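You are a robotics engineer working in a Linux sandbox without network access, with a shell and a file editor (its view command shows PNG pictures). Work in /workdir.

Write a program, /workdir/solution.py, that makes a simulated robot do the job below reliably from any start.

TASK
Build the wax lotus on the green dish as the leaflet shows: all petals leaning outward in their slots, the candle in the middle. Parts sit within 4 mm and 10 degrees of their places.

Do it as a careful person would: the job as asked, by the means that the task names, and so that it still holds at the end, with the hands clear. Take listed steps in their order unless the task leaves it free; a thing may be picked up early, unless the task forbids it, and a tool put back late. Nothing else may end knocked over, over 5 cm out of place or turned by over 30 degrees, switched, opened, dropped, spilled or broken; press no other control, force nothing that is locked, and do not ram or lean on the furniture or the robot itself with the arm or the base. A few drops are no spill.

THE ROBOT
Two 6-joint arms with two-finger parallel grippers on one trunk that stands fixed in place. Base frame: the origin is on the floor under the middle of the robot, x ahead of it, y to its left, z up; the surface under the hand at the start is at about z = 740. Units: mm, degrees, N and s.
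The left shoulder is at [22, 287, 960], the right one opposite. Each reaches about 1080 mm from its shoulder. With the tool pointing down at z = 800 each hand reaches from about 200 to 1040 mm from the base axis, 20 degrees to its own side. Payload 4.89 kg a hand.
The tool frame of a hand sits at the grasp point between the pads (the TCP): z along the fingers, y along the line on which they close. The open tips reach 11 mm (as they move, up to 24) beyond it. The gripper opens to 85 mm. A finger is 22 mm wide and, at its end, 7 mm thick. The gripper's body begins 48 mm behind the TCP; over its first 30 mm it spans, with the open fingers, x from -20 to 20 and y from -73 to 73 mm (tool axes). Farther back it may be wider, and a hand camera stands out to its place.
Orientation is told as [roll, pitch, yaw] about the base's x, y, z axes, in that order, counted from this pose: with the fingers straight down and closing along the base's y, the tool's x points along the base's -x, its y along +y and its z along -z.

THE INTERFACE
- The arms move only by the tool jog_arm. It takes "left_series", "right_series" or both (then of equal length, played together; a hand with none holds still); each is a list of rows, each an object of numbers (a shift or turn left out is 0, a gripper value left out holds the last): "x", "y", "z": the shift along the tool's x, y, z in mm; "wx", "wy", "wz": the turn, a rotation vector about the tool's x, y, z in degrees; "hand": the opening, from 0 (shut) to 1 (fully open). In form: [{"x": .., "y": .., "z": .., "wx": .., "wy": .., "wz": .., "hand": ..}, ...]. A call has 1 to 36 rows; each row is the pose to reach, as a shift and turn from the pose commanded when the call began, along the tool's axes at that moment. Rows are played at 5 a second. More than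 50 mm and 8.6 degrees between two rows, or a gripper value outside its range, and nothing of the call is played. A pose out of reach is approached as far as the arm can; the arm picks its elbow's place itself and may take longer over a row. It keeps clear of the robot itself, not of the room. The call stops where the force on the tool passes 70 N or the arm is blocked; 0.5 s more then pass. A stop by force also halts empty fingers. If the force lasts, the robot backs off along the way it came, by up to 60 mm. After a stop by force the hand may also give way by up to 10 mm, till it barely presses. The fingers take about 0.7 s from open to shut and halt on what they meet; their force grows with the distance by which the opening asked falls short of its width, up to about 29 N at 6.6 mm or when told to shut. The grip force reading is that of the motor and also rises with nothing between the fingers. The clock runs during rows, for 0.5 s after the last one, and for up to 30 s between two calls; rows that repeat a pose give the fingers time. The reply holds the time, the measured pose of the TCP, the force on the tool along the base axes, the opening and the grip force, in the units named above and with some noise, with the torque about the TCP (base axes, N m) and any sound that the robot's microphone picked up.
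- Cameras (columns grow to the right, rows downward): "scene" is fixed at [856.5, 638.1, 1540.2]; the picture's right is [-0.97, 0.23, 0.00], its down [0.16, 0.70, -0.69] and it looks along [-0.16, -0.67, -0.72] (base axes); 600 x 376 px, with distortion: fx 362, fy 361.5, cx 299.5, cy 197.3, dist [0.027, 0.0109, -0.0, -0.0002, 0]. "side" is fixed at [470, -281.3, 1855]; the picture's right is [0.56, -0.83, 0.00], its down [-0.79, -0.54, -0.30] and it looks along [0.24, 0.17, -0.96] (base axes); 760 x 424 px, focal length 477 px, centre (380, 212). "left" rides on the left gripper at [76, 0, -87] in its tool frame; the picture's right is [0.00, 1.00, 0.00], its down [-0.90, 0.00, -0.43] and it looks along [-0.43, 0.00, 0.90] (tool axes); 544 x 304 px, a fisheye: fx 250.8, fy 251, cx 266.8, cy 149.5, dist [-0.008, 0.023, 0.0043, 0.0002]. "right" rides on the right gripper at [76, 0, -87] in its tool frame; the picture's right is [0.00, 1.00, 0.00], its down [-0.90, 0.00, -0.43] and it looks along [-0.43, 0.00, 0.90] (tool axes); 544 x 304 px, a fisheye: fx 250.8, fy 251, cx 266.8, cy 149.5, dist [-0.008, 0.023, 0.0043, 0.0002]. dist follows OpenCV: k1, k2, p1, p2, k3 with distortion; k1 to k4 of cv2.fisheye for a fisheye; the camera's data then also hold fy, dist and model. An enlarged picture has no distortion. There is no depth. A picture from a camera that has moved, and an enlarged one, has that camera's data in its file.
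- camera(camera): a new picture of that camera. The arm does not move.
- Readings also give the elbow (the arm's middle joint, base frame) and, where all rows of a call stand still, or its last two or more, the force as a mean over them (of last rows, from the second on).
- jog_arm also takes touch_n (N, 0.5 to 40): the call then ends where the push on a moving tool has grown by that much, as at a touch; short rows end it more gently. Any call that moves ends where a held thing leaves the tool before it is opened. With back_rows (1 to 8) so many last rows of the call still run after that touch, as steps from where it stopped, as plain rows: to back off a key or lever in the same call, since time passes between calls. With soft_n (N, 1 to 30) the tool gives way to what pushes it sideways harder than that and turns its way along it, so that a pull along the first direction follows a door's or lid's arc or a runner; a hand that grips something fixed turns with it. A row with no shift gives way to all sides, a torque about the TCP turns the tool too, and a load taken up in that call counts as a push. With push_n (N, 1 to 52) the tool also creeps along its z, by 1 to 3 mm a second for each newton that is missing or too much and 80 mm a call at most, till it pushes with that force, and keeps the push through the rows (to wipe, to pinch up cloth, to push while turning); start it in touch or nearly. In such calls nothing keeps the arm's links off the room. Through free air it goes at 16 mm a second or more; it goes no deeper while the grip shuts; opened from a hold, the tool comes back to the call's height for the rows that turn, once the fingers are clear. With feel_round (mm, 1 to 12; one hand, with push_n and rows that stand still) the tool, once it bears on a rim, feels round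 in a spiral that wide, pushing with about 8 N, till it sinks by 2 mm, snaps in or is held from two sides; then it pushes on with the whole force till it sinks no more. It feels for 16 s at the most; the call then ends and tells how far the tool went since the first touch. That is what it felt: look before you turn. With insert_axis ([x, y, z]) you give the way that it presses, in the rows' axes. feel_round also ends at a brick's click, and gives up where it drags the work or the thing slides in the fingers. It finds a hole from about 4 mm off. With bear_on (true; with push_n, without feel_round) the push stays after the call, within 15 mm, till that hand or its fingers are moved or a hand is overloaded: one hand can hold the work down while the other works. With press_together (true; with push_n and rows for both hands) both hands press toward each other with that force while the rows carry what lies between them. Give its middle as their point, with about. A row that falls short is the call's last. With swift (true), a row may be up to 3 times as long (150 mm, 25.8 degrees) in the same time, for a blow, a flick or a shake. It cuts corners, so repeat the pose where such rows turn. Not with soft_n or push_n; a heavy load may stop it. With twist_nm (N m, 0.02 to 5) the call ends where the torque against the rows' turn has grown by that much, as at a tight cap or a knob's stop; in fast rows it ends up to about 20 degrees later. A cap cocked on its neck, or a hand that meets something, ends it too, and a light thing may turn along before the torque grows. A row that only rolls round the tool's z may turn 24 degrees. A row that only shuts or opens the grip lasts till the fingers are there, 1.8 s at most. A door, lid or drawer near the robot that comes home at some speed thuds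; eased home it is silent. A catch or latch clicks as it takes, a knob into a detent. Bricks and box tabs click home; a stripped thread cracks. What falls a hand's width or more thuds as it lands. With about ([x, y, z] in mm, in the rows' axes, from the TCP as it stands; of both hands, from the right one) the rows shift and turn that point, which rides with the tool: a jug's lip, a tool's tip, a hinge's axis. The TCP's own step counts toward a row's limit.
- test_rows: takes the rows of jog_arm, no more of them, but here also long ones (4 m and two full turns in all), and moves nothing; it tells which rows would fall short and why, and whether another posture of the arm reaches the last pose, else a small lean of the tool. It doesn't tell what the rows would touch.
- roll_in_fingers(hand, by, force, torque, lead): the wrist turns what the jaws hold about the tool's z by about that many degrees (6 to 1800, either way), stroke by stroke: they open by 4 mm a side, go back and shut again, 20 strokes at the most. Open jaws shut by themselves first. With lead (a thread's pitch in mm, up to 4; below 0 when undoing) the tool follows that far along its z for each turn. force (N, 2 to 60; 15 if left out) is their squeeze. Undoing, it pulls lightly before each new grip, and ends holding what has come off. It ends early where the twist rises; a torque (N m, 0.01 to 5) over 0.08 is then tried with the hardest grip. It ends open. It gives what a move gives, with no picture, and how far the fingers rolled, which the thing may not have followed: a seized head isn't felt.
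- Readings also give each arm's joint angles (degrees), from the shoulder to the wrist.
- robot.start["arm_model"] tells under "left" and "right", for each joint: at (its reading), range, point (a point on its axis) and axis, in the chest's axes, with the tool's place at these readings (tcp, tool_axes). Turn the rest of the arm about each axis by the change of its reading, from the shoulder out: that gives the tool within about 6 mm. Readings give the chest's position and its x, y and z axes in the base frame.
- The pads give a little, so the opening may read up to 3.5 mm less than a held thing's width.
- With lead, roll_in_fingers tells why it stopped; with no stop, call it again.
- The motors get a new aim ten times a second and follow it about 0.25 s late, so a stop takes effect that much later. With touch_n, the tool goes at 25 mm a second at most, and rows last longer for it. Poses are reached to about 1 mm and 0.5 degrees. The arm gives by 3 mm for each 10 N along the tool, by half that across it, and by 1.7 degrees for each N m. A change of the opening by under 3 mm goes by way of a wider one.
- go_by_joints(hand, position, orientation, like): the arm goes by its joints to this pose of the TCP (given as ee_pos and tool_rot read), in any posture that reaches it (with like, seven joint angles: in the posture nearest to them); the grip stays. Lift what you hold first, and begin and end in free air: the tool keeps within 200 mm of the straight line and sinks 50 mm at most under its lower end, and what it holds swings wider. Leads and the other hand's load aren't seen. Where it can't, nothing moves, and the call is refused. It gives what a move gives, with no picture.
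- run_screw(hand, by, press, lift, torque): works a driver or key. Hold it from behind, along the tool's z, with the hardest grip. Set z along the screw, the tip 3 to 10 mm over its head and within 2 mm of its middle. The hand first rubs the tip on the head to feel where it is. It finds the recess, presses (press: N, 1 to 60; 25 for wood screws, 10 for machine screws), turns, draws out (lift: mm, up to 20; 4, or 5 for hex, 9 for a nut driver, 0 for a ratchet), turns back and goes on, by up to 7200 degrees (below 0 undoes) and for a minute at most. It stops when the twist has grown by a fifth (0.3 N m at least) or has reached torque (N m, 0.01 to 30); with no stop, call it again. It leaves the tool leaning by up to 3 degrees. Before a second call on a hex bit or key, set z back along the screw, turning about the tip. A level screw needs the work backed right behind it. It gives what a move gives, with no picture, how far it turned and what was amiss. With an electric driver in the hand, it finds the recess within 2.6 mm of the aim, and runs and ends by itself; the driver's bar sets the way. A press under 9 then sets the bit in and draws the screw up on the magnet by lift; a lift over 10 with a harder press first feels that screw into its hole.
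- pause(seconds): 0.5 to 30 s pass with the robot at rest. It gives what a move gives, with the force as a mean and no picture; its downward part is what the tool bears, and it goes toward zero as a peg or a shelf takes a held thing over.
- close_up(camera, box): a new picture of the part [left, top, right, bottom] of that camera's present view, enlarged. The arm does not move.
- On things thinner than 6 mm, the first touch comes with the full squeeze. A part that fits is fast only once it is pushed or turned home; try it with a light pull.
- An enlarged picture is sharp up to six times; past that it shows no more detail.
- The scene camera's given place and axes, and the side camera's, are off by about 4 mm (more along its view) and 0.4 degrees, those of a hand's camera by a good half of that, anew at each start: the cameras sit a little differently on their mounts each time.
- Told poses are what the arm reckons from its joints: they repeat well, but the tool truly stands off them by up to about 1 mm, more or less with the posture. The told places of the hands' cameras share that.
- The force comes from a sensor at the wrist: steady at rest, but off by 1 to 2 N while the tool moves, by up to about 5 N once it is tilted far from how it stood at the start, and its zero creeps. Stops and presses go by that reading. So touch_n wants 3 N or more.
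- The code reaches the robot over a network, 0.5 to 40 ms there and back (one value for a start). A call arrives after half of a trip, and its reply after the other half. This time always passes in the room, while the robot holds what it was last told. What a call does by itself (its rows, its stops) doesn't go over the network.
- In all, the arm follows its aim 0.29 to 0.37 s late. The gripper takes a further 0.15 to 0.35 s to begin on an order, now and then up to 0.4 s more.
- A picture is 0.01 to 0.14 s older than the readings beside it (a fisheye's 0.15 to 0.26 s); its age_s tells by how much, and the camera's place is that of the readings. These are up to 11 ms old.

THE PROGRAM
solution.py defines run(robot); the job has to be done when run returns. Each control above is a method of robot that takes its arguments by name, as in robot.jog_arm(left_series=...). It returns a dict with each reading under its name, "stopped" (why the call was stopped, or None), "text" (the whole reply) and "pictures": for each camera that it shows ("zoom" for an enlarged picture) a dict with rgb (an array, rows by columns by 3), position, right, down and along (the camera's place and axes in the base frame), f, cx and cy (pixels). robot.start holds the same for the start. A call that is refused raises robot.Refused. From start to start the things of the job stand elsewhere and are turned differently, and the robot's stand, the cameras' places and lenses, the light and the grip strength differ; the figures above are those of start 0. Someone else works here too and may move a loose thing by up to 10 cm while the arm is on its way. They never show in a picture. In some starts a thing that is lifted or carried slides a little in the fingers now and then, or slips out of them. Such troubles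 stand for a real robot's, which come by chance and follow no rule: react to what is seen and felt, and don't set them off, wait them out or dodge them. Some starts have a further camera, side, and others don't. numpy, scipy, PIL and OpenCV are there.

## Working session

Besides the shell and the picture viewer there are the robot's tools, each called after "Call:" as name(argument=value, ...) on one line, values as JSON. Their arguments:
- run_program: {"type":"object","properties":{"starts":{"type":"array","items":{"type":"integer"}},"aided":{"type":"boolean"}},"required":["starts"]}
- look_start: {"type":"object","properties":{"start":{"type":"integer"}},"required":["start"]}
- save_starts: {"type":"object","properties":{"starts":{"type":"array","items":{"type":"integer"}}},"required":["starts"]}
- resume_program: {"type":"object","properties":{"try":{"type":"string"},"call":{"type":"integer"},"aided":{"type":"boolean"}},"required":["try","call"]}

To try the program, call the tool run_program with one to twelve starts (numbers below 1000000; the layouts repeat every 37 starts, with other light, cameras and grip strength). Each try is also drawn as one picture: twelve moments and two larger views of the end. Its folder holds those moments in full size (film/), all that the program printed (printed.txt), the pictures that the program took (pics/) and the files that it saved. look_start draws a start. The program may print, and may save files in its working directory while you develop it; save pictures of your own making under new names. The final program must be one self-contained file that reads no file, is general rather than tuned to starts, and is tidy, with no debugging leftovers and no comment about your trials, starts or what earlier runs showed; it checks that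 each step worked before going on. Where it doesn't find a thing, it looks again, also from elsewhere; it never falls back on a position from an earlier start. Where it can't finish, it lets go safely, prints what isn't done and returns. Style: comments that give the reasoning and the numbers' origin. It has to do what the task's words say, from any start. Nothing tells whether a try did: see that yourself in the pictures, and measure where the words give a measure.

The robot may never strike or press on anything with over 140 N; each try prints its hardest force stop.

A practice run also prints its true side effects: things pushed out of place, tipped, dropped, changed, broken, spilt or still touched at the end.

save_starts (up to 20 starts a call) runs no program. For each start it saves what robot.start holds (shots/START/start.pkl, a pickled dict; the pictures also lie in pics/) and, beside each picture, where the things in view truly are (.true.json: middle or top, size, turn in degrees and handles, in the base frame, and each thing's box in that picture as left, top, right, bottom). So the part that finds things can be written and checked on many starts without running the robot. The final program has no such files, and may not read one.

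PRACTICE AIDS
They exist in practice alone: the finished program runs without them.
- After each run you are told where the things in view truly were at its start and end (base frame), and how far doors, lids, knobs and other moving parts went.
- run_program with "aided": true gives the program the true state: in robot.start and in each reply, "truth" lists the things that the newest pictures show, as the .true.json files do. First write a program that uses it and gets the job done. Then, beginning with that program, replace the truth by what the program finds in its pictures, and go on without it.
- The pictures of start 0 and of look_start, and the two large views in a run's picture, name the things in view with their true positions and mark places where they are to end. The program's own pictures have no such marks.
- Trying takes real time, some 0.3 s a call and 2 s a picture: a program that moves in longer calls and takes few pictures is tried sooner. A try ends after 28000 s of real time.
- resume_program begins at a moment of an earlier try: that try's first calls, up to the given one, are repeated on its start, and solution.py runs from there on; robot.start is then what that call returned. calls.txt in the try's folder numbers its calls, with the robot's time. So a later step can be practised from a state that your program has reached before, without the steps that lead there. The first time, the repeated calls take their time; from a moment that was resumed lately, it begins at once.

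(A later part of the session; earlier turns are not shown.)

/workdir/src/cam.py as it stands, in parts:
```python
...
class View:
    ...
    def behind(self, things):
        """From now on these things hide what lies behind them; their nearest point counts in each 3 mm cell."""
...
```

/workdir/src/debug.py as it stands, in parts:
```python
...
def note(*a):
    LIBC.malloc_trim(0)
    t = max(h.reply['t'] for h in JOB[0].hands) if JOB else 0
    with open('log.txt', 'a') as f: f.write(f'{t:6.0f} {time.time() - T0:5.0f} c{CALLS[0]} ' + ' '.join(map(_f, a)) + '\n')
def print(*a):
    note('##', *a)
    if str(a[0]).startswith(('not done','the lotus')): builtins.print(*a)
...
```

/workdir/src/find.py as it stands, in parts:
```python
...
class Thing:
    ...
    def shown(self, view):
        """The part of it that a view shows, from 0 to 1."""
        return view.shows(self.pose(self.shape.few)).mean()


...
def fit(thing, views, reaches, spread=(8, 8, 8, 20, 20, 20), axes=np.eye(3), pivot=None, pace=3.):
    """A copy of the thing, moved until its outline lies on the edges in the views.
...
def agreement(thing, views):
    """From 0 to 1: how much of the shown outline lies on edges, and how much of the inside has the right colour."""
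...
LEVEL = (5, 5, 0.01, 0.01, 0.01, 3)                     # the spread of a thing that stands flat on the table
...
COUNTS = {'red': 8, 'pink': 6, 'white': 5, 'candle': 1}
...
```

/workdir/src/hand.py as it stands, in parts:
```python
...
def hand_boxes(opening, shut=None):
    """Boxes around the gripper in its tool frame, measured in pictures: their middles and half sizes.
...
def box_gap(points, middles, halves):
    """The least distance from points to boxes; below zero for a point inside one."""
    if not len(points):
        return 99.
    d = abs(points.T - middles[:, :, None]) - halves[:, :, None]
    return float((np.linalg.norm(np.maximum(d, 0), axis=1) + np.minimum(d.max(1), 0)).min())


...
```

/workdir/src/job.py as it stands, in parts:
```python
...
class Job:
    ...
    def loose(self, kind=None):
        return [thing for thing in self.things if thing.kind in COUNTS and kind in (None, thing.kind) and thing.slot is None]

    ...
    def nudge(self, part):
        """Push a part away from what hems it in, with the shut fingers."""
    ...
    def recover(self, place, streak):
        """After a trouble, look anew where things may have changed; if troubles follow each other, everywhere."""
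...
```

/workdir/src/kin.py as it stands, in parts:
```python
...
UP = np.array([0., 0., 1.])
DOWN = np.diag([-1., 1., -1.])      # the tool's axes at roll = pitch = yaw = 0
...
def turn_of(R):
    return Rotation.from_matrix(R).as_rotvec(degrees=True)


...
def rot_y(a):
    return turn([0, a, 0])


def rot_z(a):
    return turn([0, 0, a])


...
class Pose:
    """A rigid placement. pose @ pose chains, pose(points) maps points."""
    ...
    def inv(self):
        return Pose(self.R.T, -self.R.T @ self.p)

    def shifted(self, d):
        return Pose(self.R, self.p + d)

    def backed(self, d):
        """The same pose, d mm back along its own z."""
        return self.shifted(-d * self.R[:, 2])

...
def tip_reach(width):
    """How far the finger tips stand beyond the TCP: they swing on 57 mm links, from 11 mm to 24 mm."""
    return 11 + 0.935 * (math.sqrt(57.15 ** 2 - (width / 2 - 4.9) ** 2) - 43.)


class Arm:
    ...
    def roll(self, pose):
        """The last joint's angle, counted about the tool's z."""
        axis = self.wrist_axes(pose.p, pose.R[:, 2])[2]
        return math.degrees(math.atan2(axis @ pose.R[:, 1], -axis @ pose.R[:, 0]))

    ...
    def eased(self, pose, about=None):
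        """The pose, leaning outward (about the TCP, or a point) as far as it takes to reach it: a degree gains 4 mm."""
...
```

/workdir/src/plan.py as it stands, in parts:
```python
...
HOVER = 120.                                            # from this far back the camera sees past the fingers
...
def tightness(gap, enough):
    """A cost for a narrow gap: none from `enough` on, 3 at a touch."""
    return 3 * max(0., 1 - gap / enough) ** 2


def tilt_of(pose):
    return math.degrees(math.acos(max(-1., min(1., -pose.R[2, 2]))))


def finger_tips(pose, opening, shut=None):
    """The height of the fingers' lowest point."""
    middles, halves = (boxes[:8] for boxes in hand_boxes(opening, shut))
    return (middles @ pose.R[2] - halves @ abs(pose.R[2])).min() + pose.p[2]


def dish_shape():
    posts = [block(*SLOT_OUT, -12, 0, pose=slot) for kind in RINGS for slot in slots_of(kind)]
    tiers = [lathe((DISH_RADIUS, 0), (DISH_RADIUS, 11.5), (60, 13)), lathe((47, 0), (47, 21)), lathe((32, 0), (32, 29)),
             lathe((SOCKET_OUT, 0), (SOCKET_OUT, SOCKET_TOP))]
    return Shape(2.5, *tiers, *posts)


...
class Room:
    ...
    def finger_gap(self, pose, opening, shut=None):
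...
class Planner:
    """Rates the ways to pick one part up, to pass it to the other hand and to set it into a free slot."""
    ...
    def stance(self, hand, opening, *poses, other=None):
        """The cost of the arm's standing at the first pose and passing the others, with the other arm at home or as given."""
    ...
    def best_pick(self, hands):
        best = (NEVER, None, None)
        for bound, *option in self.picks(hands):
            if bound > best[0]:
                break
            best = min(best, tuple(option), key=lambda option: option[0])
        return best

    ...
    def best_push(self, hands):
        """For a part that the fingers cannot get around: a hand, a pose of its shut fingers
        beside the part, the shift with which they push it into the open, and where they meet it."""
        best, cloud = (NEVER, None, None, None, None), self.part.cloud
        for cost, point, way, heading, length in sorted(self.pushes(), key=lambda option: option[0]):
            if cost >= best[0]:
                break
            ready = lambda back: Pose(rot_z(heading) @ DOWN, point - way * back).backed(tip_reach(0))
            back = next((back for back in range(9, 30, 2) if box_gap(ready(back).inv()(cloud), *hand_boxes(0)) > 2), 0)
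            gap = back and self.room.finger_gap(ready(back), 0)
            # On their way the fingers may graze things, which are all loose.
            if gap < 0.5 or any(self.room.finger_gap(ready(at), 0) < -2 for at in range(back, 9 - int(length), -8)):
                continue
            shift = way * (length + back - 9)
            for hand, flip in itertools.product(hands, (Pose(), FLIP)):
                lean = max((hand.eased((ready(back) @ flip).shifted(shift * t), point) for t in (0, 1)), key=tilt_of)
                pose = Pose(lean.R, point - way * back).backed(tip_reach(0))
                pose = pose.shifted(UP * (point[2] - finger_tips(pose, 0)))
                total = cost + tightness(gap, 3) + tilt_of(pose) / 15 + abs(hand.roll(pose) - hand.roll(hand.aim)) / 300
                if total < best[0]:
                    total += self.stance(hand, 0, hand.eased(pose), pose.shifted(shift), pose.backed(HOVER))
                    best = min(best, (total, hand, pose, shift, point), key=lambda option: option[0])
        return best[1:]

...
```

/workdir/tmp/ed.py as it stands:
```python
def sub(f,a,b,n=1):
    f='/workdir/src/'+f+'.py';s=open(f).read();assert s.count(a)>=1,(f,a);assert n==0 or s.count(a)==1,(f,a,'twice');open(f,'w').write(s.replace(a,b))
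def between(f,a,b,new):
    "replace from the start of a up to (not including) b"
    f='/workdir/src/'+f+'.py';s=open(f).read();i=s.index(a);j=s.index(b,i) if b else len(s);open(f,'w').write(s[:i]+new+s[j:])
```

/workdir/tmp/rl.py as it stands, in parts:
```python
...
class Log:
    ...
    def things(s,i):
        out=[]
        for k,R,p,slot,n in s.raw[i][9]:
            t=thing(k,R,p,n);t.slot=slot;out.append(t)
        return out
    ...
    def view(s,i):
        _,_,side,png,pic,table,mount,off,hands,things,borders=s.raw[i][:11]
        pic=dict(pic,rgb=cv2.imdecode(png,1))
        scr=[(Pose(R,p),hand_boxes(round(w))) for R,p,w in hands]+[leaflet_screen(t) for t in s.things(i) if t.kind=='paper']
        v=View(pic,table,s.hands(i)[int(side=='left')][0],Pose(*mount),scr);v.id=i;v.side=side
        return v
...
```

View /workdir/tmp/o.png

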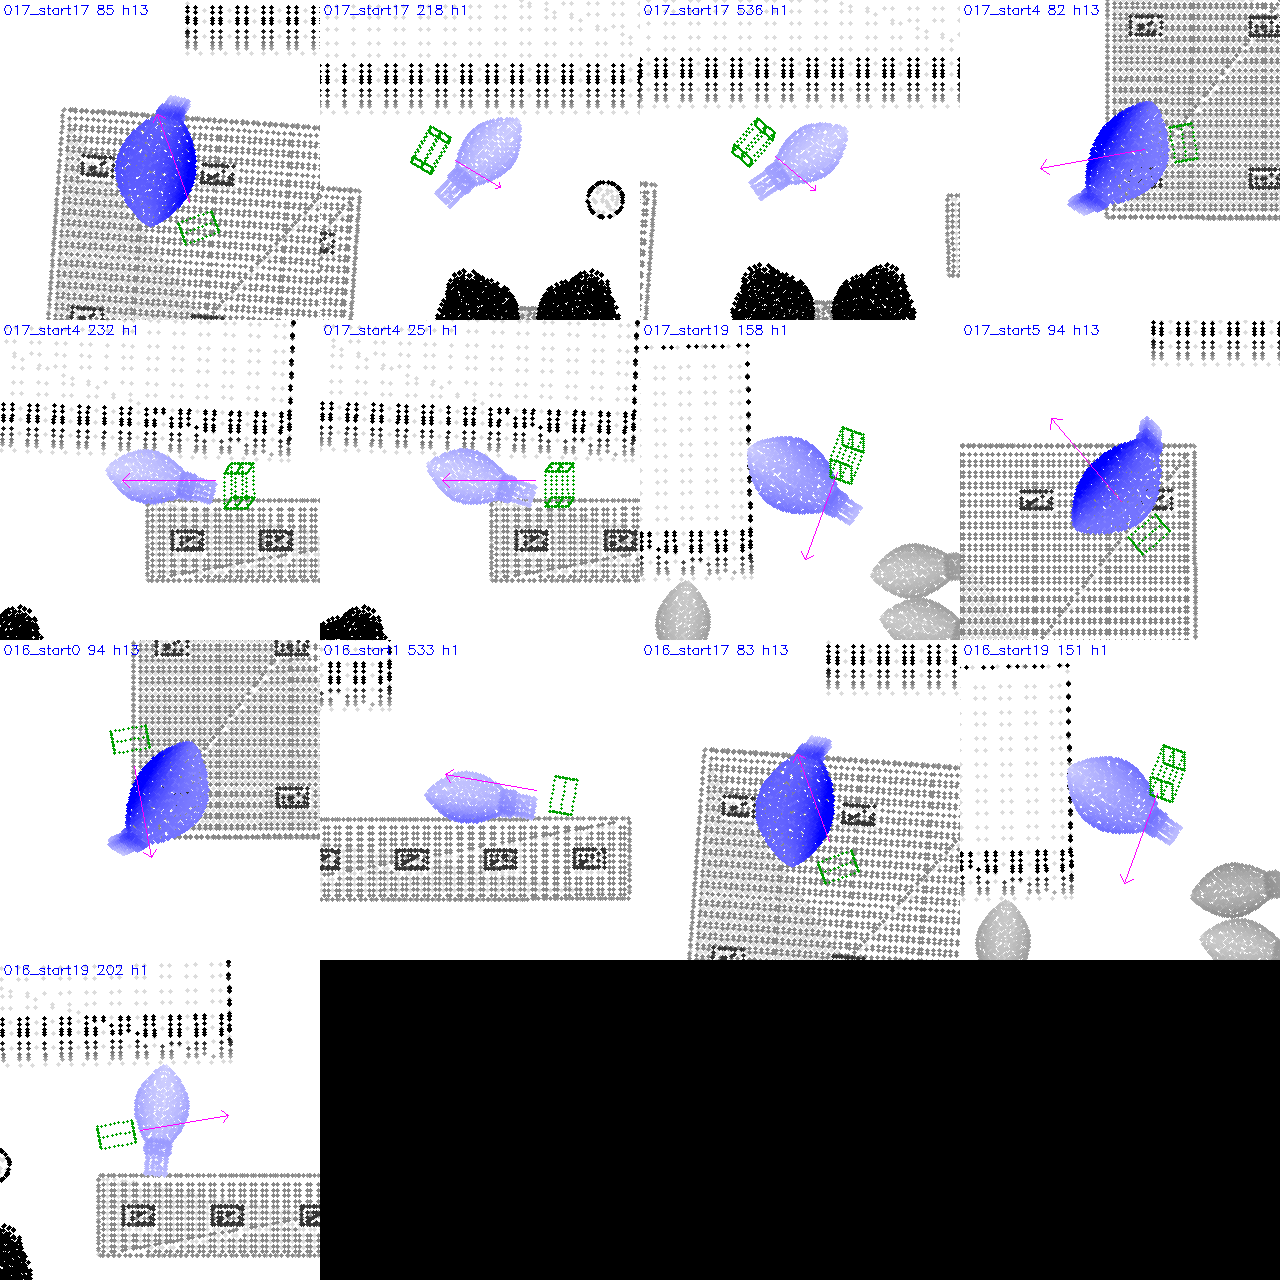

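```bash
cd /workdir/tmp; cat > e9.py <<'E'
from ed import *
between('plan','''            ready = lambda back: Pose(rot_z(heading)''','        return best[1:]','''            ready = lambda back, R=rot_z(heading) @ DOWN: tips_at(R, point - way * back)
            back = next((back for back in range(9, 30, 2) if box_gap(ready(back).inv()(cloud), *hand_boxes(0)) > 2), 0)
            # On their way the fingers may graze things, which are all loose.
            if not back or any(self.room.finger_gap(ready(at), 0) < -2 for at in range(back, 9 - int(length), -8)):
                continue
            shift = way * (length + back - 9)
            for lean, flip, hand in itertools.product((0, 12, 24), (0, 180), hands):
                pose = ready(back, rot_y(-lean) @ rot_z(heading + flip) @ DOWN)
                pose = ready(back, max((hand.eased(pose.shifted(shift * t), point) for t in (0, 1)), key=tilt_of).R)
                total = cost + tilt_of(pose) / 15 + abs(hand.roll(pose) - hand.roll(hand.aim)) / 300
                if total < best[0] and (gap := self.room.finger_gap(pose, 0)) > 0.5:
                    total += tightness(gap, 3) + self.stance(hand, 0, hand.eased(pose), pose.shifted(shift), pose.backed(HOVER))
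                    best = min(best, (total, hand, pose, shift, point), key=lambda option: option[0])
''')
sub('plan','''def dish_shape():''','''def tips_at(R, point):
    """The pose with these axes at which the shut fingers end over a point, and reach down to its height."""
    pose = Pose(R, point).backed(tip_reach(0))
    return pose.shifted(UP * (point[2] - finger_tips(pose, 0)))


def dish_shape():''')
E
python e9.py; cd ..; python tmp/pushes.py; cat build.sh
```

```text
017_start17 85 red [887.7 246.6 759.3] ('left', array([861.7, 228.6, 753.4]), array([54.5, 19.8,  0. ]), 0) 2.4
017_start17 218 white [924.5  34.4 744.4] ('left', array([927.8,  50.7, 741.4]), array([-21.2, -25.3,   0. ]), 12) 6.6
017_start17 536 white [920.8  19.  744. ] ('left', array([934.9,  -5.5, 741.4]), array([-29. ,  50.2,   0. ]), 16) 5.7
017_start4 82 red [532.4 316.2 758.3] ('left', array([539. , 301.4, 753.4]), array([-11.5,  65. ,   0. ]), 0) 7.5
017_start4 232 white [ 784.6 -172.9  745.4] ('left', array([ 788. , -192.4,  747.4]), array([-11.1,  63. ,   0. ]), 15) 1.4
017_start4 251 white [ 784.5 -157.8  744.3] ('left', array([ 786.3, -190.9,  741.4]), array([-10.1,  57.1,   0. ]), 13) 1.6
017_start19 158 pink [1019.3 -257.1  748.4] ('right', array([ 997. , -253.5,  747.4]), array([ 28.6, -16.5,   0. ]), 24) 25.2
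017_start5 94 red [773.5 122.2 758.7] ('left', array([760.3, 121.6, 753.4]), array([52.1, 43.7,  0. ]), 0) 5.9
016_start0 94 red [669.1 257.1 758.1] ('right', array([690.4, 273.1, 753.4]), array([-57.1, -10.1,   0. ]), 12) 13.5
016_start1 533 white [ 898.1 -323.2  746.4] ('right', array([ 904.1, -358.3,  741.4]), array([10.1, 57.1,  0. ]), 0) 7.6
016_start17 83 red [887.5 247.4 759.3] ('left', array([861.8, 229.5, 753.4]), array([54.5, 19.8,  0. ]), 0) 2.4
016_start19 151 pink [1019.1 -256.9  748.5] ('right', array([ 996.9, -253.3,  747.4]), array([ 28.6, -16.5,   0. ]), 24) 25.5
016_start19 202 white [ 921.6 -182.8  744.1] ('right', array([ 915.3, -170. ,  741.4]), array([  9.7, -55.1,   0. ]), 0) 0.6
#!/bin/sh
# ./build.sh [extra python line]  -> debug build;  ./build.sh final -> clean build
cd /workdir
if [ "$1" = final ]; then cat src/head.py src/kin.py src/hand.py src/cam.py src/shapes.py src/dish.py src/find.py src/plan.py src/job.py | grep -v '# DEBUG' > solution.py
else cat src/head.py src/kin.py src/hand.py src/cam.py src/shapes.py src/dish.py src/find.py src/plan.py src/job.py src/debug.py > solution.py; echo "$1" >> solution.py; fi
python -c "import ast;ast.parse(open('solution.py').read())" && wc -l solution.py
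```

```bash
cd /workdir; cat > tmp/exp_push.py <<'E'
def build(self):
    rated=sorted(((Planner(self,p).best_pick(self.hands)[0],k,p) for k,p in enumerate(self.loose())),reverse=True)
    note('costs',[(p.kind,round(min(c,99),1)) for c,k,p in rated])
    for c,k,p in rated[:3]:
        place,kind=p.middle,p.kind
        for n in range(5):
            p=min(self.loose(kind),key=lambda q:np.linalg.norm(q.middle-place));place=p.middle
            c=Planner(self,p).best_pick(self.hands)[0];note('## cost',kind,place,c)
            if c<3.5: break
            try: self.nudge(p)
            except Trouble as t: note('## trouble',t);self.recover(place,1)
Job.build=build
E
./build.sh "$(cat tmp/exp_push.py)"
```

```text
2279 solution.py
```

Call:
run_program(starts=[4,17,19,0,1], aided=true)

```text
start 4: the program ran to its end; ended at 144 s after 63 calls; force stops 0; side effects: none; picture: runs/018_start4/film.png
truly, at the start (base frame, mm): large red petal middle [535.0, 322.0, 748.0], turned -118.0 degrees; large red petal middle [345.0, 167.0, 742.0], turned 82.0 degrees; large red petal middle [640.0, 387.0, 742.0], turned -166.0 degrees; large red petal middle [564.0, 89.0, 742.0], turned -83.0 degrees; large red petal middle [737.0, 413.0, 742.0], turned -65.0 degrees; large red petal middle [848.0, 269.0, 742.0], turned -166.0 degrees; large red petal middle [710.0, 147.0, 755.0], turned 0.0 degrees; large red petal middle [414.0, 55.0, 742.0], turned 78.0 degrees; medium pink petal middle [390.0, -248.0, 742.0], turned -151.0 degrees; medium pink petal middle [380.0, -105.0, 742.0], turned -44.0 degrees; medium pink petal middle [461.0, -94.0, 742.0], turned 2.0 degrees; medium pink petal middle [513.0, -436.0, 742.0], turned 90.0 degrees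; medium pink petal middle [647.0, -198.0, 744.0], turned 79.0 degrees; medium pink petal middle [534.0, -303.0, 756.0], turned 141.0 degrees; small white petal middle [408.0, -19.0, 743.0], turned 50.0 degrees; small white petal middle [778.0, -169.0, 750.0], turned -35.0 degrees
truly, at the end (base frame, mm): large red petal middle [535.0, 322.0, 748.0], turned -118.0 degrees; large red petal middle [345.0, 167.0, 742.0], turned 82.0 degrees; large red petal middle [640.0, 387.0, 742.0], turned -166.0 degrees; large red petal middle [564.0, 89.0, 742.0], turned -83.0 degrees; large red petal middle [737.0, 413.0, 742.0], turned -65.0 degrees; large red petal middle [848.0, 269.0, 742.0], turned -166.0 degrees; large red petal middle [710.0, 147.0, 755.0], turned 0.0 degrees; large red petal middle [414.0, 55.0, 742.0], turned 78.0 degrees; medium pink petal middle [390.0, -248.0, 742.0], turned -151.0 degrees; medium pink petal middle [380.0, -105.0, 742.0], turned -44.0 degrees; medium pink petal middle [461.0, -94.0, 742.0], turned 2.0 degrees; medium pink petal middle [513.0, -436.0, 742.0], turned 90.0 degrees; medium pink petal middle [647.0, -198.0, 744.0], turned 79.0 degrees; medium pink petal middle [534.0, -303.0, 756.0], turned 141.0 degrees; small white petal middle [408.0, -19.0, 743.0], turned 50.0 degrees; small white petal middle [752.0, -139.0, 749.0], turned 2.0 degrees
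the lotus is built
built 0 real 253 cpu 48 MB 376

start 17: the program ran to its end; ended at 246 s after 94 calls; force stops 0; side effects: none; picture: runs/018_start17/film.png
truly, at the start (base frame, mm): large red petal middle [809.0, 493.0, 742.0], turned -51.0 degrees; large red petal middle [713.0, 148.0, 777.0], turned -94.0 degrees; large red petal middle [962.0, 452.0, 742.0], turned -109.0 degrees; large red petal middle [608.0, 249.0, 742.0], turned -175.0 degrees; large red petal middle [755.0, 332.0, 748.0], turned 114.0 degrees; large red petal middle [887.0, 244.0, 749.0], turned 78.0 degrees; large red petal middle [973.0, 356.0, 742.0], turned 119.0 degrees; large red petal middle [573.0, 90.0, 742.0], turned -176.0 degrees; medium pink petal middle [727.0, -108.0, 744.0], turned 25.0 degrees; medium pink petal middle [564.0, -269.0, 742.0], turned 40.0 degrees; medium pink petal middle [567.0, -164.0, 742.0], turned -100.0 degrees; medium pink petal middle [627.0, -113.0, 742.0], turned -170.0 degrees; medium pink petal middle [799.0, -353.0, 744.0], turned -180.0 degrees; medium pink petal middle [878.0, -369.0, 748.0], turned 3.0 degrees; small white petal middle [924.0, 35.0, 743.0], turned -133.0 degrees; small white petal middle [860.0, -121.0, 753.0], turned -114.0 degrees
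truly, at the end (base frame, mm): large red petal middle [809.0, 493.0, 742.0], turned -51.0 degrees; large red petal middle [748.0, 156.0, 777.0], turned -92.0 degrees; large red petal middle [962.0, 452.0, 742.0], turned -109.0 degrees; large red petal middle [608.0, 249.0, 742.0], turned -175.0 degrees; large red petal middle [758.0, 331.0, 748.0], turned 116.0 degrees; large red petal middle [932.0, 260.0, 749.0], turned 79.0 degrees; large red petal middle [973.0, 356.0, 742.0], turned 119.0 degrees; large red petal middle [573.0, 90.0, 742.0], turned -176.0 degrees; medium pink petal middle [727.0, -108.0, 744.0], turned 25.0 degrees; medium pink petal middle [564.0, -269.0, 742.0], turned 40.0 degrees; medium pink petal middle [567.0, -164.0, 742.0], turned -100.0 degrees; medium pink petal middle [627.0, -113.0, 742.0], turned -170.0 degrees; medium pink petal middle [799.0, -353.0, 744.0], turned -180.0 degrees; medium pink petal middle [878.0, -368.0, 748.0], turned 2.0 degrees; small white petal middle [924.0, 44.0, 743.0], turned -130.0 degrees; small white petal middle [861.0, -117.0, 753.0], turned -114.0 degrees
the lotus is built
built 0 real 393 cpu 78 MB 376

start 19: the program ran to its end; ended at 208 s after 92 calls; force stops 0; side effects: none; picture: runs/018_start19/film.png
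truly, at the start (base frame, mm): large red petal middle [700.0, 225.0, 777.0], turned -90.0 degrees; large red petal middle [670.0, 305.0, 748.0], turned -107.0 degrees; large red petal middle [795.0, 300.0, 777.0], turned -90.0 degrees; large red petal middle [791.0, 78.0, 742.0], turned -167.0 degrees; large red petal middle [637.0, 152.0, 749.0], turned -62.0 degrees; large red petal middle [942.0, 384.0, 742.0], turned -92.0 degrees; large red petal middle [890.0, 185.0, 748.0], turned 114.0 degrees; large red petal middle [896.0, 4.0, 742.0], turned -162.0 degrees; medium pink petal middle [629.0, 9.0, 742.0], turned -46.0 degrees; medium pink petal middle [641.0, -172.0, 742.0], turned 72.0 degrees; medium pink petal middle [677.0, -428.0, 750.0], turned 126.0 degrees; medium pink petal middle [1018.0, -259.0, 742.0], turned -33.0 degrees; medium pink petal middle [554.0, -310.0, 742.0], turned 159.0 degrees; medium pink petal middle [820.0, -502.0, 742.0], turned -69.0 degrees; small white petal middle [782.0, -369.0, 750.0], turned 108.0 degrees; small white petal middle [921.0, -183.0, 743.0], turned -95.0 degrees
truly, at the end (base frame, mm): large red petal middle [700.0, 225.0, 777.0], turned -90.0 degrees; large red petal middle [670.0, 305.0, 748.0], turned -107.0 degrees; large red petal middle [795.0, 300.0, 777.0], turned -90.0 degrees; large red petal middle [791.0, 78.0, 742.0], turned -167.0 degrees; large red petal middle [637.0, 152.0, 749.0], turned -62.0 degrees; large red petal middle [942.0, 384.0, 742.0], turned -92.0 degrees; large red petal middle [890.0, 185.0, 748.0], turned 114.0 degrees; large red petal middle [896.0, 4.0, 742.0], turned -162.0 degrees; medium pink petal middle [629.0, 9.0, 742.0], turned -46.0 degrees; medium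 pink petal middle [641.0, -172.0, 742.0], turned 72.0 degrees; medium pink petal middle [645.0, -465.0, 742.0], turned 126.0 degrees; medium pink petal middle [1018.0, -259.0, 742.0], turned -33.0 degrees; medium pink petal middle [554.0, -310.0, 742.0], turned 159.0 degrees; medium pink petal middle [820.0, -502.0, 742.0], turned -69.0 degrees; small white petal middle [781.0, -371.0, 750.0], turned 110.0 degrees; small white petal middle [921.0, -183.0, 743.0], turned -95.0 degrees
the lotus is built
built 0 real 327 cpu 64 MB 369

start 0: the program ran to its end; ended at 81 s after 47 calls; force stops 0; side effects: none; picture: runs/018_start0/film.png
truly, at the start (base frame, mm): large red petal middle [700.0, 175.0, 777.0], turned -90.0 degrees; large red petal middle [501.0, 49.0, 742.0], turned -85.0 degrees; large red petal middle [594.0, 17.0, 742.0], turned 68.0 degrees; large red petal middle [764.0, 331.0, 742.0], turned 116.0 degrees; large red petal middle [819.0, 77.0, 748.0], turned 28.0 degrees; large red petal middle [1039.0, 269.0, 742.0], turned -84.0 degrees; large red petal middle [910.0, 220.0, 748.0], turned 107.0 degrees; large red petal middle [674.0, 266.0, 748.0], turned -121.0 degrees; medium pink petal middle [1028.0, -411.0, 742.0], turned -136.0 degrees; medium pink petal middle [617.0, -505.0, 742.0], turned 83.0 degrees; medium pink petal middle [831.0, -540.0, 742.0], turned 52.0 degrees; medium pink petal middle [587.0, -114.0, 742.0], turned 144.0 degrees; medium pink petal middle [550.0, -317.0, 742.0], turned 98.0 degrees; medium pink petal middle [705.0, -484.0, 742.0], turned 29.0 degrees; small white petal middle [637.0, -238.0, 743.0], turned 122.0 degrees; small white petal middle [794.0, -295.0, 749.0], turned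 69.0 degrees
truly, at the end (base frame, mm): large red petal middle [700.0, 175.0, 777.0], turned -90.0 degrees; large red petal middle [501.0, 49.0, 742.0], turned -85.0 degrees; large red petal middle [594.0, 17.0, 742.0], turned 68.0 degrees; large red petal middle [764.0, 331.0, 742.0], turned 116.0 degrees; large red petal middle [819.0, 77.0, 748.0], turned 28.0 degrees; large red petal middle [1039.0, 269.0, 742.0], turned -84.0 degrees; large red petal middle [910.0, 220.0, 748.0], turned 107.0 degrees; large red petal middle [674.0, 266.0, 748.0], turned -121.0 degrees; medium pink petal middle [1028.0, -411.0, 742.0], turned -136.0 degrees; medium pink petal middle [617.0, -505.0, 742.0], turned 83.0 degrees; medium pink petal middle [831.0, -540.0, 742.0], turned 52.0 degrees; medium pink petal middle [587.0, -114.0, 742.0], turned 144.0 degrees; medium pink petal middle [550.0, -317.0, 742.0], turned 98.0 degrees; medium pink petal middle [705.0, -484.0, 742.0], turned 29.0 degrees; small white petal middle [637.0, -238.0, 743.0], turned 122.0 degrees; small white petal middle [794.0, -295.0, 749.0], turned 69.0 degrees
the lotus is built
built 0 real 193 cpu 43 MB 372

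start 1: the program ran to its end; ended at 346 s after 133 calls; force stops 0; side effects: none; picture: runs/018_start1/film.png
truly, at the start (base frame, mm): large red petal middle [646.0, 272.0, 748.0], turned -14.0 degrees; large red petal middle [761.0, 369.0, 742.0], turned 164.0 degrees; large red petal middle [795.0, 300.0, 777.0], turned -90.0 degrees; large red petal middle [789.0, 97.0, 748.0], turned 28.0 degrees; large red petal middle [568.0, -13.0, 742.0], turned 68.0 degrees; large red petal middle [868.0, 346.0, 754.0], turned 168.0 degrees; large red petal middle [944.0, 249.0, 742.0], turned -82.0 degrees; large red petal middle [681.0, 120.0, 750.0], turned -71.0 degrees; medium pink petal middle [593.0, -401.0, 742.0], turned -168.0 degrees; medium pink petal middle [692.0, -302.0, 755.0], turned 18.0 degrees; medium pink petal middle [790.0, -503.0, 742.0], turned -174.0 degrees; medium pink petal middle [628.0, -186.0, 748.0], turned -126.0 degrees; medium pink petal middle [446.0, -196.0, 742.0], turned 80.0 degrees; medium pink petal middle [916.0, -444.0, 742.0], turned -20.0 degrees; small white petal middle [872.0, -252.0, 761.0], turned -25.0 degrees; small white petal middle [849.0, -361.0, 753.0], turned -93.0 degrees
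truly, at the end (base frame, mm): large red petal middle [646.0, 272.0, 748.0], turned -14.0 degrees; large red petal middle [761.0, 369.0, 742.0], turned 164.0 degrees; large red petal middle [795.0, 300.0, 777.0], turned -90.0 degrees; large red petal middle [789.0, 97.0, 748.0], turned 28.0 degrees; large red petal middle [568.0, -13.0, 742.0], turned 68.0 degrees; large red petal middle [868.0, 346.0, 754.0], turned 168.0 degrees; large red petal middle [944.0, 249.0, 742.0], turned -82.0 degrees; large red petal middle [681.0, 120.0, 750.0], turned -71.0 degrees; medium pink petal middle [593.0, -401.0, 742.0], turned -168.0 degrees; medium pink petal middle [692.0, -302.0, 755.0], turned 18.0 degrees; medium pink petal middle [790.0, -503.0, 742.0], turned -174.0 degrees; medium pink petal middle [628.0, -186.0, 748.0], turned -126.0 degrees; medium pink petal middle [446.0, -196.0, 742.0], turned 80.0 degrees; medium pink petal middle [916.0, -444.0, 742.0], turned -20.0 degrees; small white petal middle [872.0, -252.0, 761.0], turned -25.0 degrees; small white petal middle [804.0, -358.0, 748.0], turned -103.0 degrees
the lotus is built
built 0 real 534 cpu 118 MB 372
```

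```bash
cd /workdir; for s in 4 17 19 0 1; do echo == $s; grep -E "cost|push|trouble|table|STOP" runs/018_start$s/log.txt | grep -v pushing | cut -c13-330; done; sed -n 231,275p src/find.py; RAW=1 S=320 C=4 python tmp/rl.py 018_start4 22 24 018_start17 22 24 29 34 018_start1 22 24 29 34 39 44
```

```text
== 4
 c47 costs [('white', 99), ('pink', np.float64(3.4)), ('red', np.float64(3.2)), ('pink', np.float64(2.4)), ('white', np.float64(2.1)), ('white', np.float64(1.8)), ('red', np.float64(1.5)), ('pink', np.float64(1.3)), ('pink', np.float64(0.3)), ('red', np.float64(0.2)), ('red', np.float64(0.2)), ('pink', np.float64(0.1
 c47 ## cost white [ 778.2 -169.7  751.1] inf
 c52 push [ 777.8 -169.1  751.3] [ 781.3 -198.4  768.3] [-10.1  57.1   0. ]
 c53 table 1.17
 c55 pushed 0.70 [-0.2 -0.5  0.4] [ 771.2 -141.5  770.3]
 c62 ## cost white [ 752.6 -138.3  750.3] 0.07
 c62 ## cost pink [ 535.2 -306.8  760.3] 3.48
 c62 ## cost red [534.4 322.  758.8] 3.19
== 17
 c47 costs [('red', np.float64(7.0)), ('white', np.float64(5.7)), ('white', np.float64(5.5)), ('pink', np.float64(5.5)), ('white', np.float64(4.2)), ('pink', np.float64(2.4)), ('white', np.float64(2.3)), ('candle', np.float64(0.2)), ('pink', np.float64(0.2)), ('white', np.float64(0.1)), ('red', np.float64(0.1)), ('re
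 c47 ## cost red [887.6 246.5 759.2] 7.03
 c52 push [887.6 246.6 758.8] [845.5 222.8 777.4] [54.5 19.8  0. ]
 c54 pushed 0.65 [-2.9 -0.5  2.2] [899.4 243.  777.9]
 c61 ## cost red [932.8 264.3 759.1] 1.11
 c61 ## cost white [ 900.3 -161.1  755. ] 5.68
 c67 push [ 900.6 -161.   755.2] [ 852.7 -185.8  779.3] [28.6 16.5  0. ]
 c69 pushed 0.37 [ 0.2 -0.2 -0.4] [ 881.4 -169.4  779. ]
 c76 ## cost white [ 914.8 -150.6  752.4] 2.63
 c76 ## cost white [923.9  33.9 744.3] 5.53
 c82 push [924.4  34.5 744.3] [936.7  -4.8 767.3] [-44.4  37.3   0. ]
 c83 table -1.16
 c85 pushed 0.14 [ 0.2 -0.4 -0.1] [892.7  32.2 766.1]
 c93 ## cost white [923.4  43.4 744.3] 1.65
== 19
 c47 costs [('pink', np.float64(5.0)), ('white', np.float64(3.6)), ('pink', np.float64(2.6)), ('white', np.float64(2.5)), ('red', np.float64(2.1)), ('white', np.float64(1.7)), ('white', np.float64(1.7)), ('white', np.float64(1.6)), ('red', np.float64(0.7)), ('pink', np.float64(0.3)), ('red', np.float64(0.2)), ('pink'
 c47 ## cost pink [ 675.9 -432.6  754.6] 5.01
 c52 push [ 676.7 -432.4  754.4] [ 686.6 -399.2  777.4] [-29.  -50.2   0. ]
 c54 pushed 0.65 [ 0.5  1.  -0.2] [ 657.2 -449.1  777.7]
 c61 ## cost pink [ 675.5 -470.8  749. ] 3.68
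 c66 push [ 675.6 -470.4  748.9] [ 720.8 -453.6  765.4] [-50.2 -29.    0. ]
 c67 table -0.27
 c69 pushed 0.31 [0.4 1.  0. ] [ 671.3 -482.6  765.3]
 c76 ## cost pink [ 644.2 -466.6  748.3] 0.18
 c76 ## cost white [ 866.8 -435.1  744.8] inf
 c81 push [ 866.5 -434.2  744.3] [ 815.4 -434.2  765.4] [58.  0.  0.]
 c82 table -0.17
 c84 pushed 4.20 [0.3 0.3 0. ] [ 868.8 -433.6  766.4]
 c91 ## cost white [ 908.6 -432.4  744.3] 0.19
 c91 ## cost pink [1019.9 -256.6  748.9] 2.34
== 0
 c47 costs [('red', np.float64(3.0)), ('white', np.float64(1.7)), ('pink', np.float64(1.6)), ('red', np.float64(1.6)), ('white', np.float64(1.4)), ('pink', np.float64(1.3)), ('red', np.float64(0.6)), ('white', np.float64(0.6)), ('pink', np.float64(0.3)), ('white', np.float64(0.2)), ('pink', np.float64(0.1)), ('white'
 c47 ## cost red [673.9 265.2 758.5] 3.00
 c47 ## cost white [ 637.2 -238.4  744.3] 1.68
 c47 ## cost pink [1029.1 -412.9  748.3] 1.62
== 1
 c47 costs [('white', 99), ('white', np.float64(3.5)), ('white', np.float64(2.8)), ('red', np.float64(2.5)), ('pink', np.float64(2.1)), ('white', np.float64(0.8)), ('pink', np.float64(0.7)), ('red', np.float64(0.4)), ('pink', np.float64(0.4)), ('red', np.float64(0.2)), ('candle', np.float64(0.2)), ('red', np.float64(
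 c47 ## cost white [ 898.3 -322.9  747.3] inf
 c52 push [ 898.4 -322.7  746.6] [ 867.8 -307.5  777.4] [ 44.4 -37.3   0. ]
 c54 pushed -0.33 [0.4 0.5 0.4] [ 912.4 -345.5  776.5]
 c61 ## cost white [ 898.2 -322.8  746.1] inf
 c66 push [ 898.4 -322.8  747.1] [ 886.7 -286.6  777.4] [ 29.  -50.2   0. ]
 c68 pushed -0.09 [ 0.8 -0.5 -0.1] [ 916.2 -337.1  777.3]
 c75 ## cost white [ 898.4 -322.8  746.2] inf
 c80 push [ 898.1 -322.9  747.5] [ 868.6 -310.9  777.4] [58.  0.  0.]
 c82 pushed -0.00 [ 0.9 -0.5  0.3] [ 926.2 -310.9  777.4]
 c89 ## cost white [ 898.3 -322.9  746.2] inf
 c94 push [ 898.2 -322.9  747.7] [ 867.8 -307.8  777.4] [ 44.4 -37.3   0. ]
 c96 pushed 0.38 [0.1 0.3 0.2] [ 911.6 -345.2  777. ]
 c103 ## cost white [ 898.5 -323.   746.3] inf
 c108 push [ 898.8 -322.7  747.1] [ 901.8 -374.7  765.4] [10.1 57.1  0. ]
 c109 table -0.30
 c111 pushed -0.20 [ 0.2 -0.3 -0.3] [ 911.9 -317.3  765.7]
 c118 ## cost white [ 849.5 -361.4  753.6] 3.50
 c123 push [ 849.5 -361.1  754.3] [ 900.3 -361.1  777.4] [-58.   0.   0.]
 c125 pushed 0.00 [1.  0.4 0.4] [ 842.4 -361.5  777.5]
 c132 ## cost white [ 803.7 -358.1  749.8] 0.08
 c132 ## cost white [ 871.9 -252.8  759.8] 2.57
        _, score, _, (u, v) = cv2.minMaxLoc(cv2.matchTemplate(padded, pattern, cv2.TM_CCORR))
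        if score > best[0]:
            best = (score, Pose(rot_z(yaw), [*grid[v, u, :2], TABLE]))
    return best


# The racks that the petals came in: the board's size, and the x and y of its slotted posts.
RACKS = (((249, 198), (-99.5, -4.5, 90.5), (-75, 0, 75)), ((129, 192), (-40, 40), (-72, 0, 72)),
         ((50, 272), (0,), (-111.2, -55.6, 0, 55.6, 111.2)))
BOARD, POST = 12., 24.
LEVEL = (5, 5, 0.01, 0.01, 0.01, 3)                     # the spread of a thing that stands flat on the table


def find_racks(views, grid):
    wood, racks = mosaic(views, lambda view: view.share('wood'), grid), []
    for (length, width), xs, ys in RACKS:
        score, pose = find_rectangle(wood, grid, (length, width), range(-90, 90, 2))
        if score > 0.45:
            board = block(length / 2, width / 2, 0, BOARD, 0.8)
            rack = Thing('wood', pose, Shape(30., board))
            rack = fit(rack, [view for view in views if rack.shown(view) > 0.3], (5, 3, 1.5), LEVEL, pace=5.)
            posts = [block(5.6, 9.5, BOARD, POST, pose=Pose(p=[x, y, 0])) for x in xs for y in ys]
            racks.append(Thing('wood', rack.pose, Shape(3.5, board, *posts)))
            wood[(abs(rack.pose.inv()(grid)[..., :2]) < [length / 2 + 5, width / 2 + 5]).all(-1)] = 0
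    return racks


def find_leaflet(views, grid):
    """The leaflet is a card of 422 by 315 mm that leans back by 26 degrees; seen from above, it hides a wedge."""
    paper = lambda view: sum(view.share(kind) for kind in ('white', 'red', 'pink', 'green')).clip(0, 1)
    score, pose = find_rectangle(mosaic(views, paper, grid), grid, (60, 422), range(-30, 31), open_end=True)
    if score < 0.25:
        return None
    wedge = hull([[x - 32, y, z] for y in (-213, 213) for x, z in ((0, 0), (138, 284), (145, 284), (145, 0))])
    return Thing('paper', pose, Shape(8., wedge))


def leaflet_screen(leaflet):
    return leaflet.pose @ Pose(rot_y(26), [-30, 0, 0]), (np.array([[0, 0, 160.]]), np.array([[3, 216, 163.]]))


def find_borders(views, grid):
    """The table's four borders (near, far, right, left): each is the first long dark or tinted line from its middle.

    The foot of a wall shows as a dark line too, so all but the near one are kept off like walls."""
```

View /workdir/tmp/o.png

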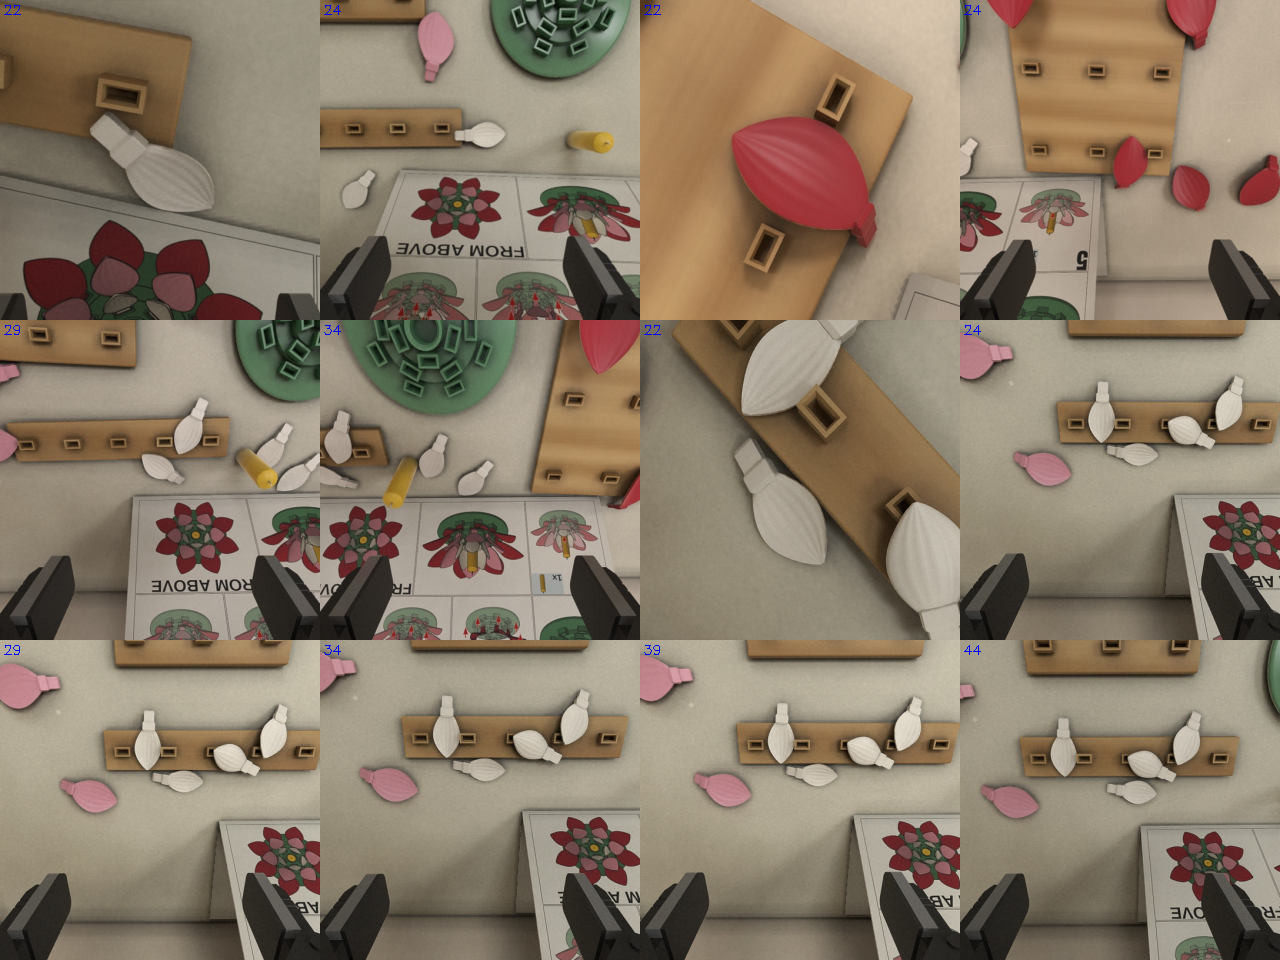

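```bash
cd /workdir; cat > tmp/rk.py <<'E'
from rl import *
for run,sets in (('018_start17',(24,29,34)),('018_start4',(24,)),('018_start1',(24,44,49)),('018_start19',(24,29,34)),('017_start5',(25,31,37,96)),('017_start14',(25,80,143)),('017_start9',(25,31))):
    L=Log(run)
    for i in sets:
        vs=[L.view(k) for k in range(i,i+3)];ts=L.things(i)
        for r in ts:
            if r.kind=='wood':
                views=[v.behind([t for t in ts if t.kind in COUNTS or t.kind=='green']) for v in vs]
                views=[v for v in views if r.shown(v)>0.3]
                if views:
                    t0=time.time();f=fit(r,views,(5,3,1.5),LEVEL,pace=5.)
                    print(run,i,len(r.shape.vertices),len(views),'%.2f -> %.2f'%(agreement(r,views),f.quality),f.pose.p-r.pose.p,turn_of(r.pose.R.T@f.pose.R)[2].round(1),round(time.time()-t0,1))
E
python tmp/rk.py
```

```text
018_start17 24 96 3 0.04 -> 0.05 [ 0.  -0.5 -0. ] -0.9 0.1
018_start17 29 72 1 0.62 -> 0.95 [-1.2 -0.3  0. ] -0.1 0.0
018_start17 29 64 3 0.27 -> 0.64 [ 1.1  3.3 -0. ] -0.4 0.1
018_start17 34 96 3 0.04 -> 0.14 [0.8 3.5 0. ] 1.5 0.1
018_start4 24 64 3 0.32 -> 0.70 [-1.8  1.2 -0. ] 0.7 0.1
018_start1 24 72 1 0.50 -> 0.93 [-1.  -0.3 -0. ] 0.2 0.0
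018_start1 24 64 3 0.73 -> 0.76 [-0.3 -0.1 -0. ] 0.0 0.1
018_start1 44 72 2 0.56 -> 0.93 [-0.8 -0.7 -0. ] 0.2 0.0
018_start1 44 64 3 0.63 -> 0.71 [-0.6 -0.2 -0. ] -0.0 0.1
018_start1 49 72 3 0.52 -> 0.58 [ 0.2 -0.2 -0. ] 0.5 0.1
018_start1 49 64 3 0.49 -> 0.59 [-0.9 -1.  -0. ] -0.1 0.1
018_start19 24 72 3 0.22 -> 0.68 [-3.3 -1.6 -0. ] -1.5 0.1
018_start19 24 64 3 0.53 -> 0.58 [-1.5 -1.1 -0. ] 1.0 0.0
018_start19 29 72 3 0.30 -> 0.66 [-2.7 -1.1 -0. ] -1.6 0.1
018_start19 29 64 1 0.50 -> 0.73 [ 2.2 -0.4 -0. ] -0.3 0.0
018_start19 34 64 3 0.46 -> 0.69 [ 0.4  1.  -0. ] 0.5 0.1
017_start5 25 96 1 0.92 -> 0.92 [-0.1  0.2 -0. ] 0.0 0.0
017_start5 31 72 2 0.57 -> 0.84 [ 0.2 -2.9 -0. ] 0.1 0.0
017_start5 31 64 1 0.73 -> 0.72 [ 0.  0. -0.] 0.4 0.0
017_start5 37 96 1 0.92 -> 0.96 [-0.7 -0.6 -0. ] -0.1 0.0
017_start5 37 72 1 0.71 -> 0.82 [-1.   0.4 -0. ] 0.1 0.0
017_start5 96 96 3 0.12 -> 0.70 [-4.1 -5.5 -0. ] -1.3 0.1
017_start14 25 96 1 0.75 -> 0.97 [ 1.3  0.3 -0. ] -0.2 0.0
017_start14 25 72 1 0.10 -> 0.65 [-5.1  2.9 -0. ] 0.0 0.0
017_start14 80 96 3 0.75 -> 0.81 [ 0.3 -0.6 -0. ] -0.3 0.1
017_start14 143 96 1 0.41 -> 0.96 [2.1 0.9 0. ] -0.2 0.0
017_start14 143 72 2 0.17 -> 0.51 [-2.4  1.6 -0. ] -0.4 0.0
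017_start14 143 64 1 0.04 -> 0.56 [-4.5  5.  -0. ] 0.2 0.0
017_start9 25 96 1 0.62 -> 0.97 [ 1.7 -0.2  0. ] -0.1 0.0
017_start9 25 72 1 0.74 -> 0.83 [-0.7  0.2 -0. ] 0.0 0.0
017_start9 25 64 1 0.60 -> 0.64 [-1.4 -0.4 -0. ] 0.8 0.0
017_start9 31 72 3 0.90 -> 0.90 [-0.1  0.1 -0. ] 0.0 0.1
```

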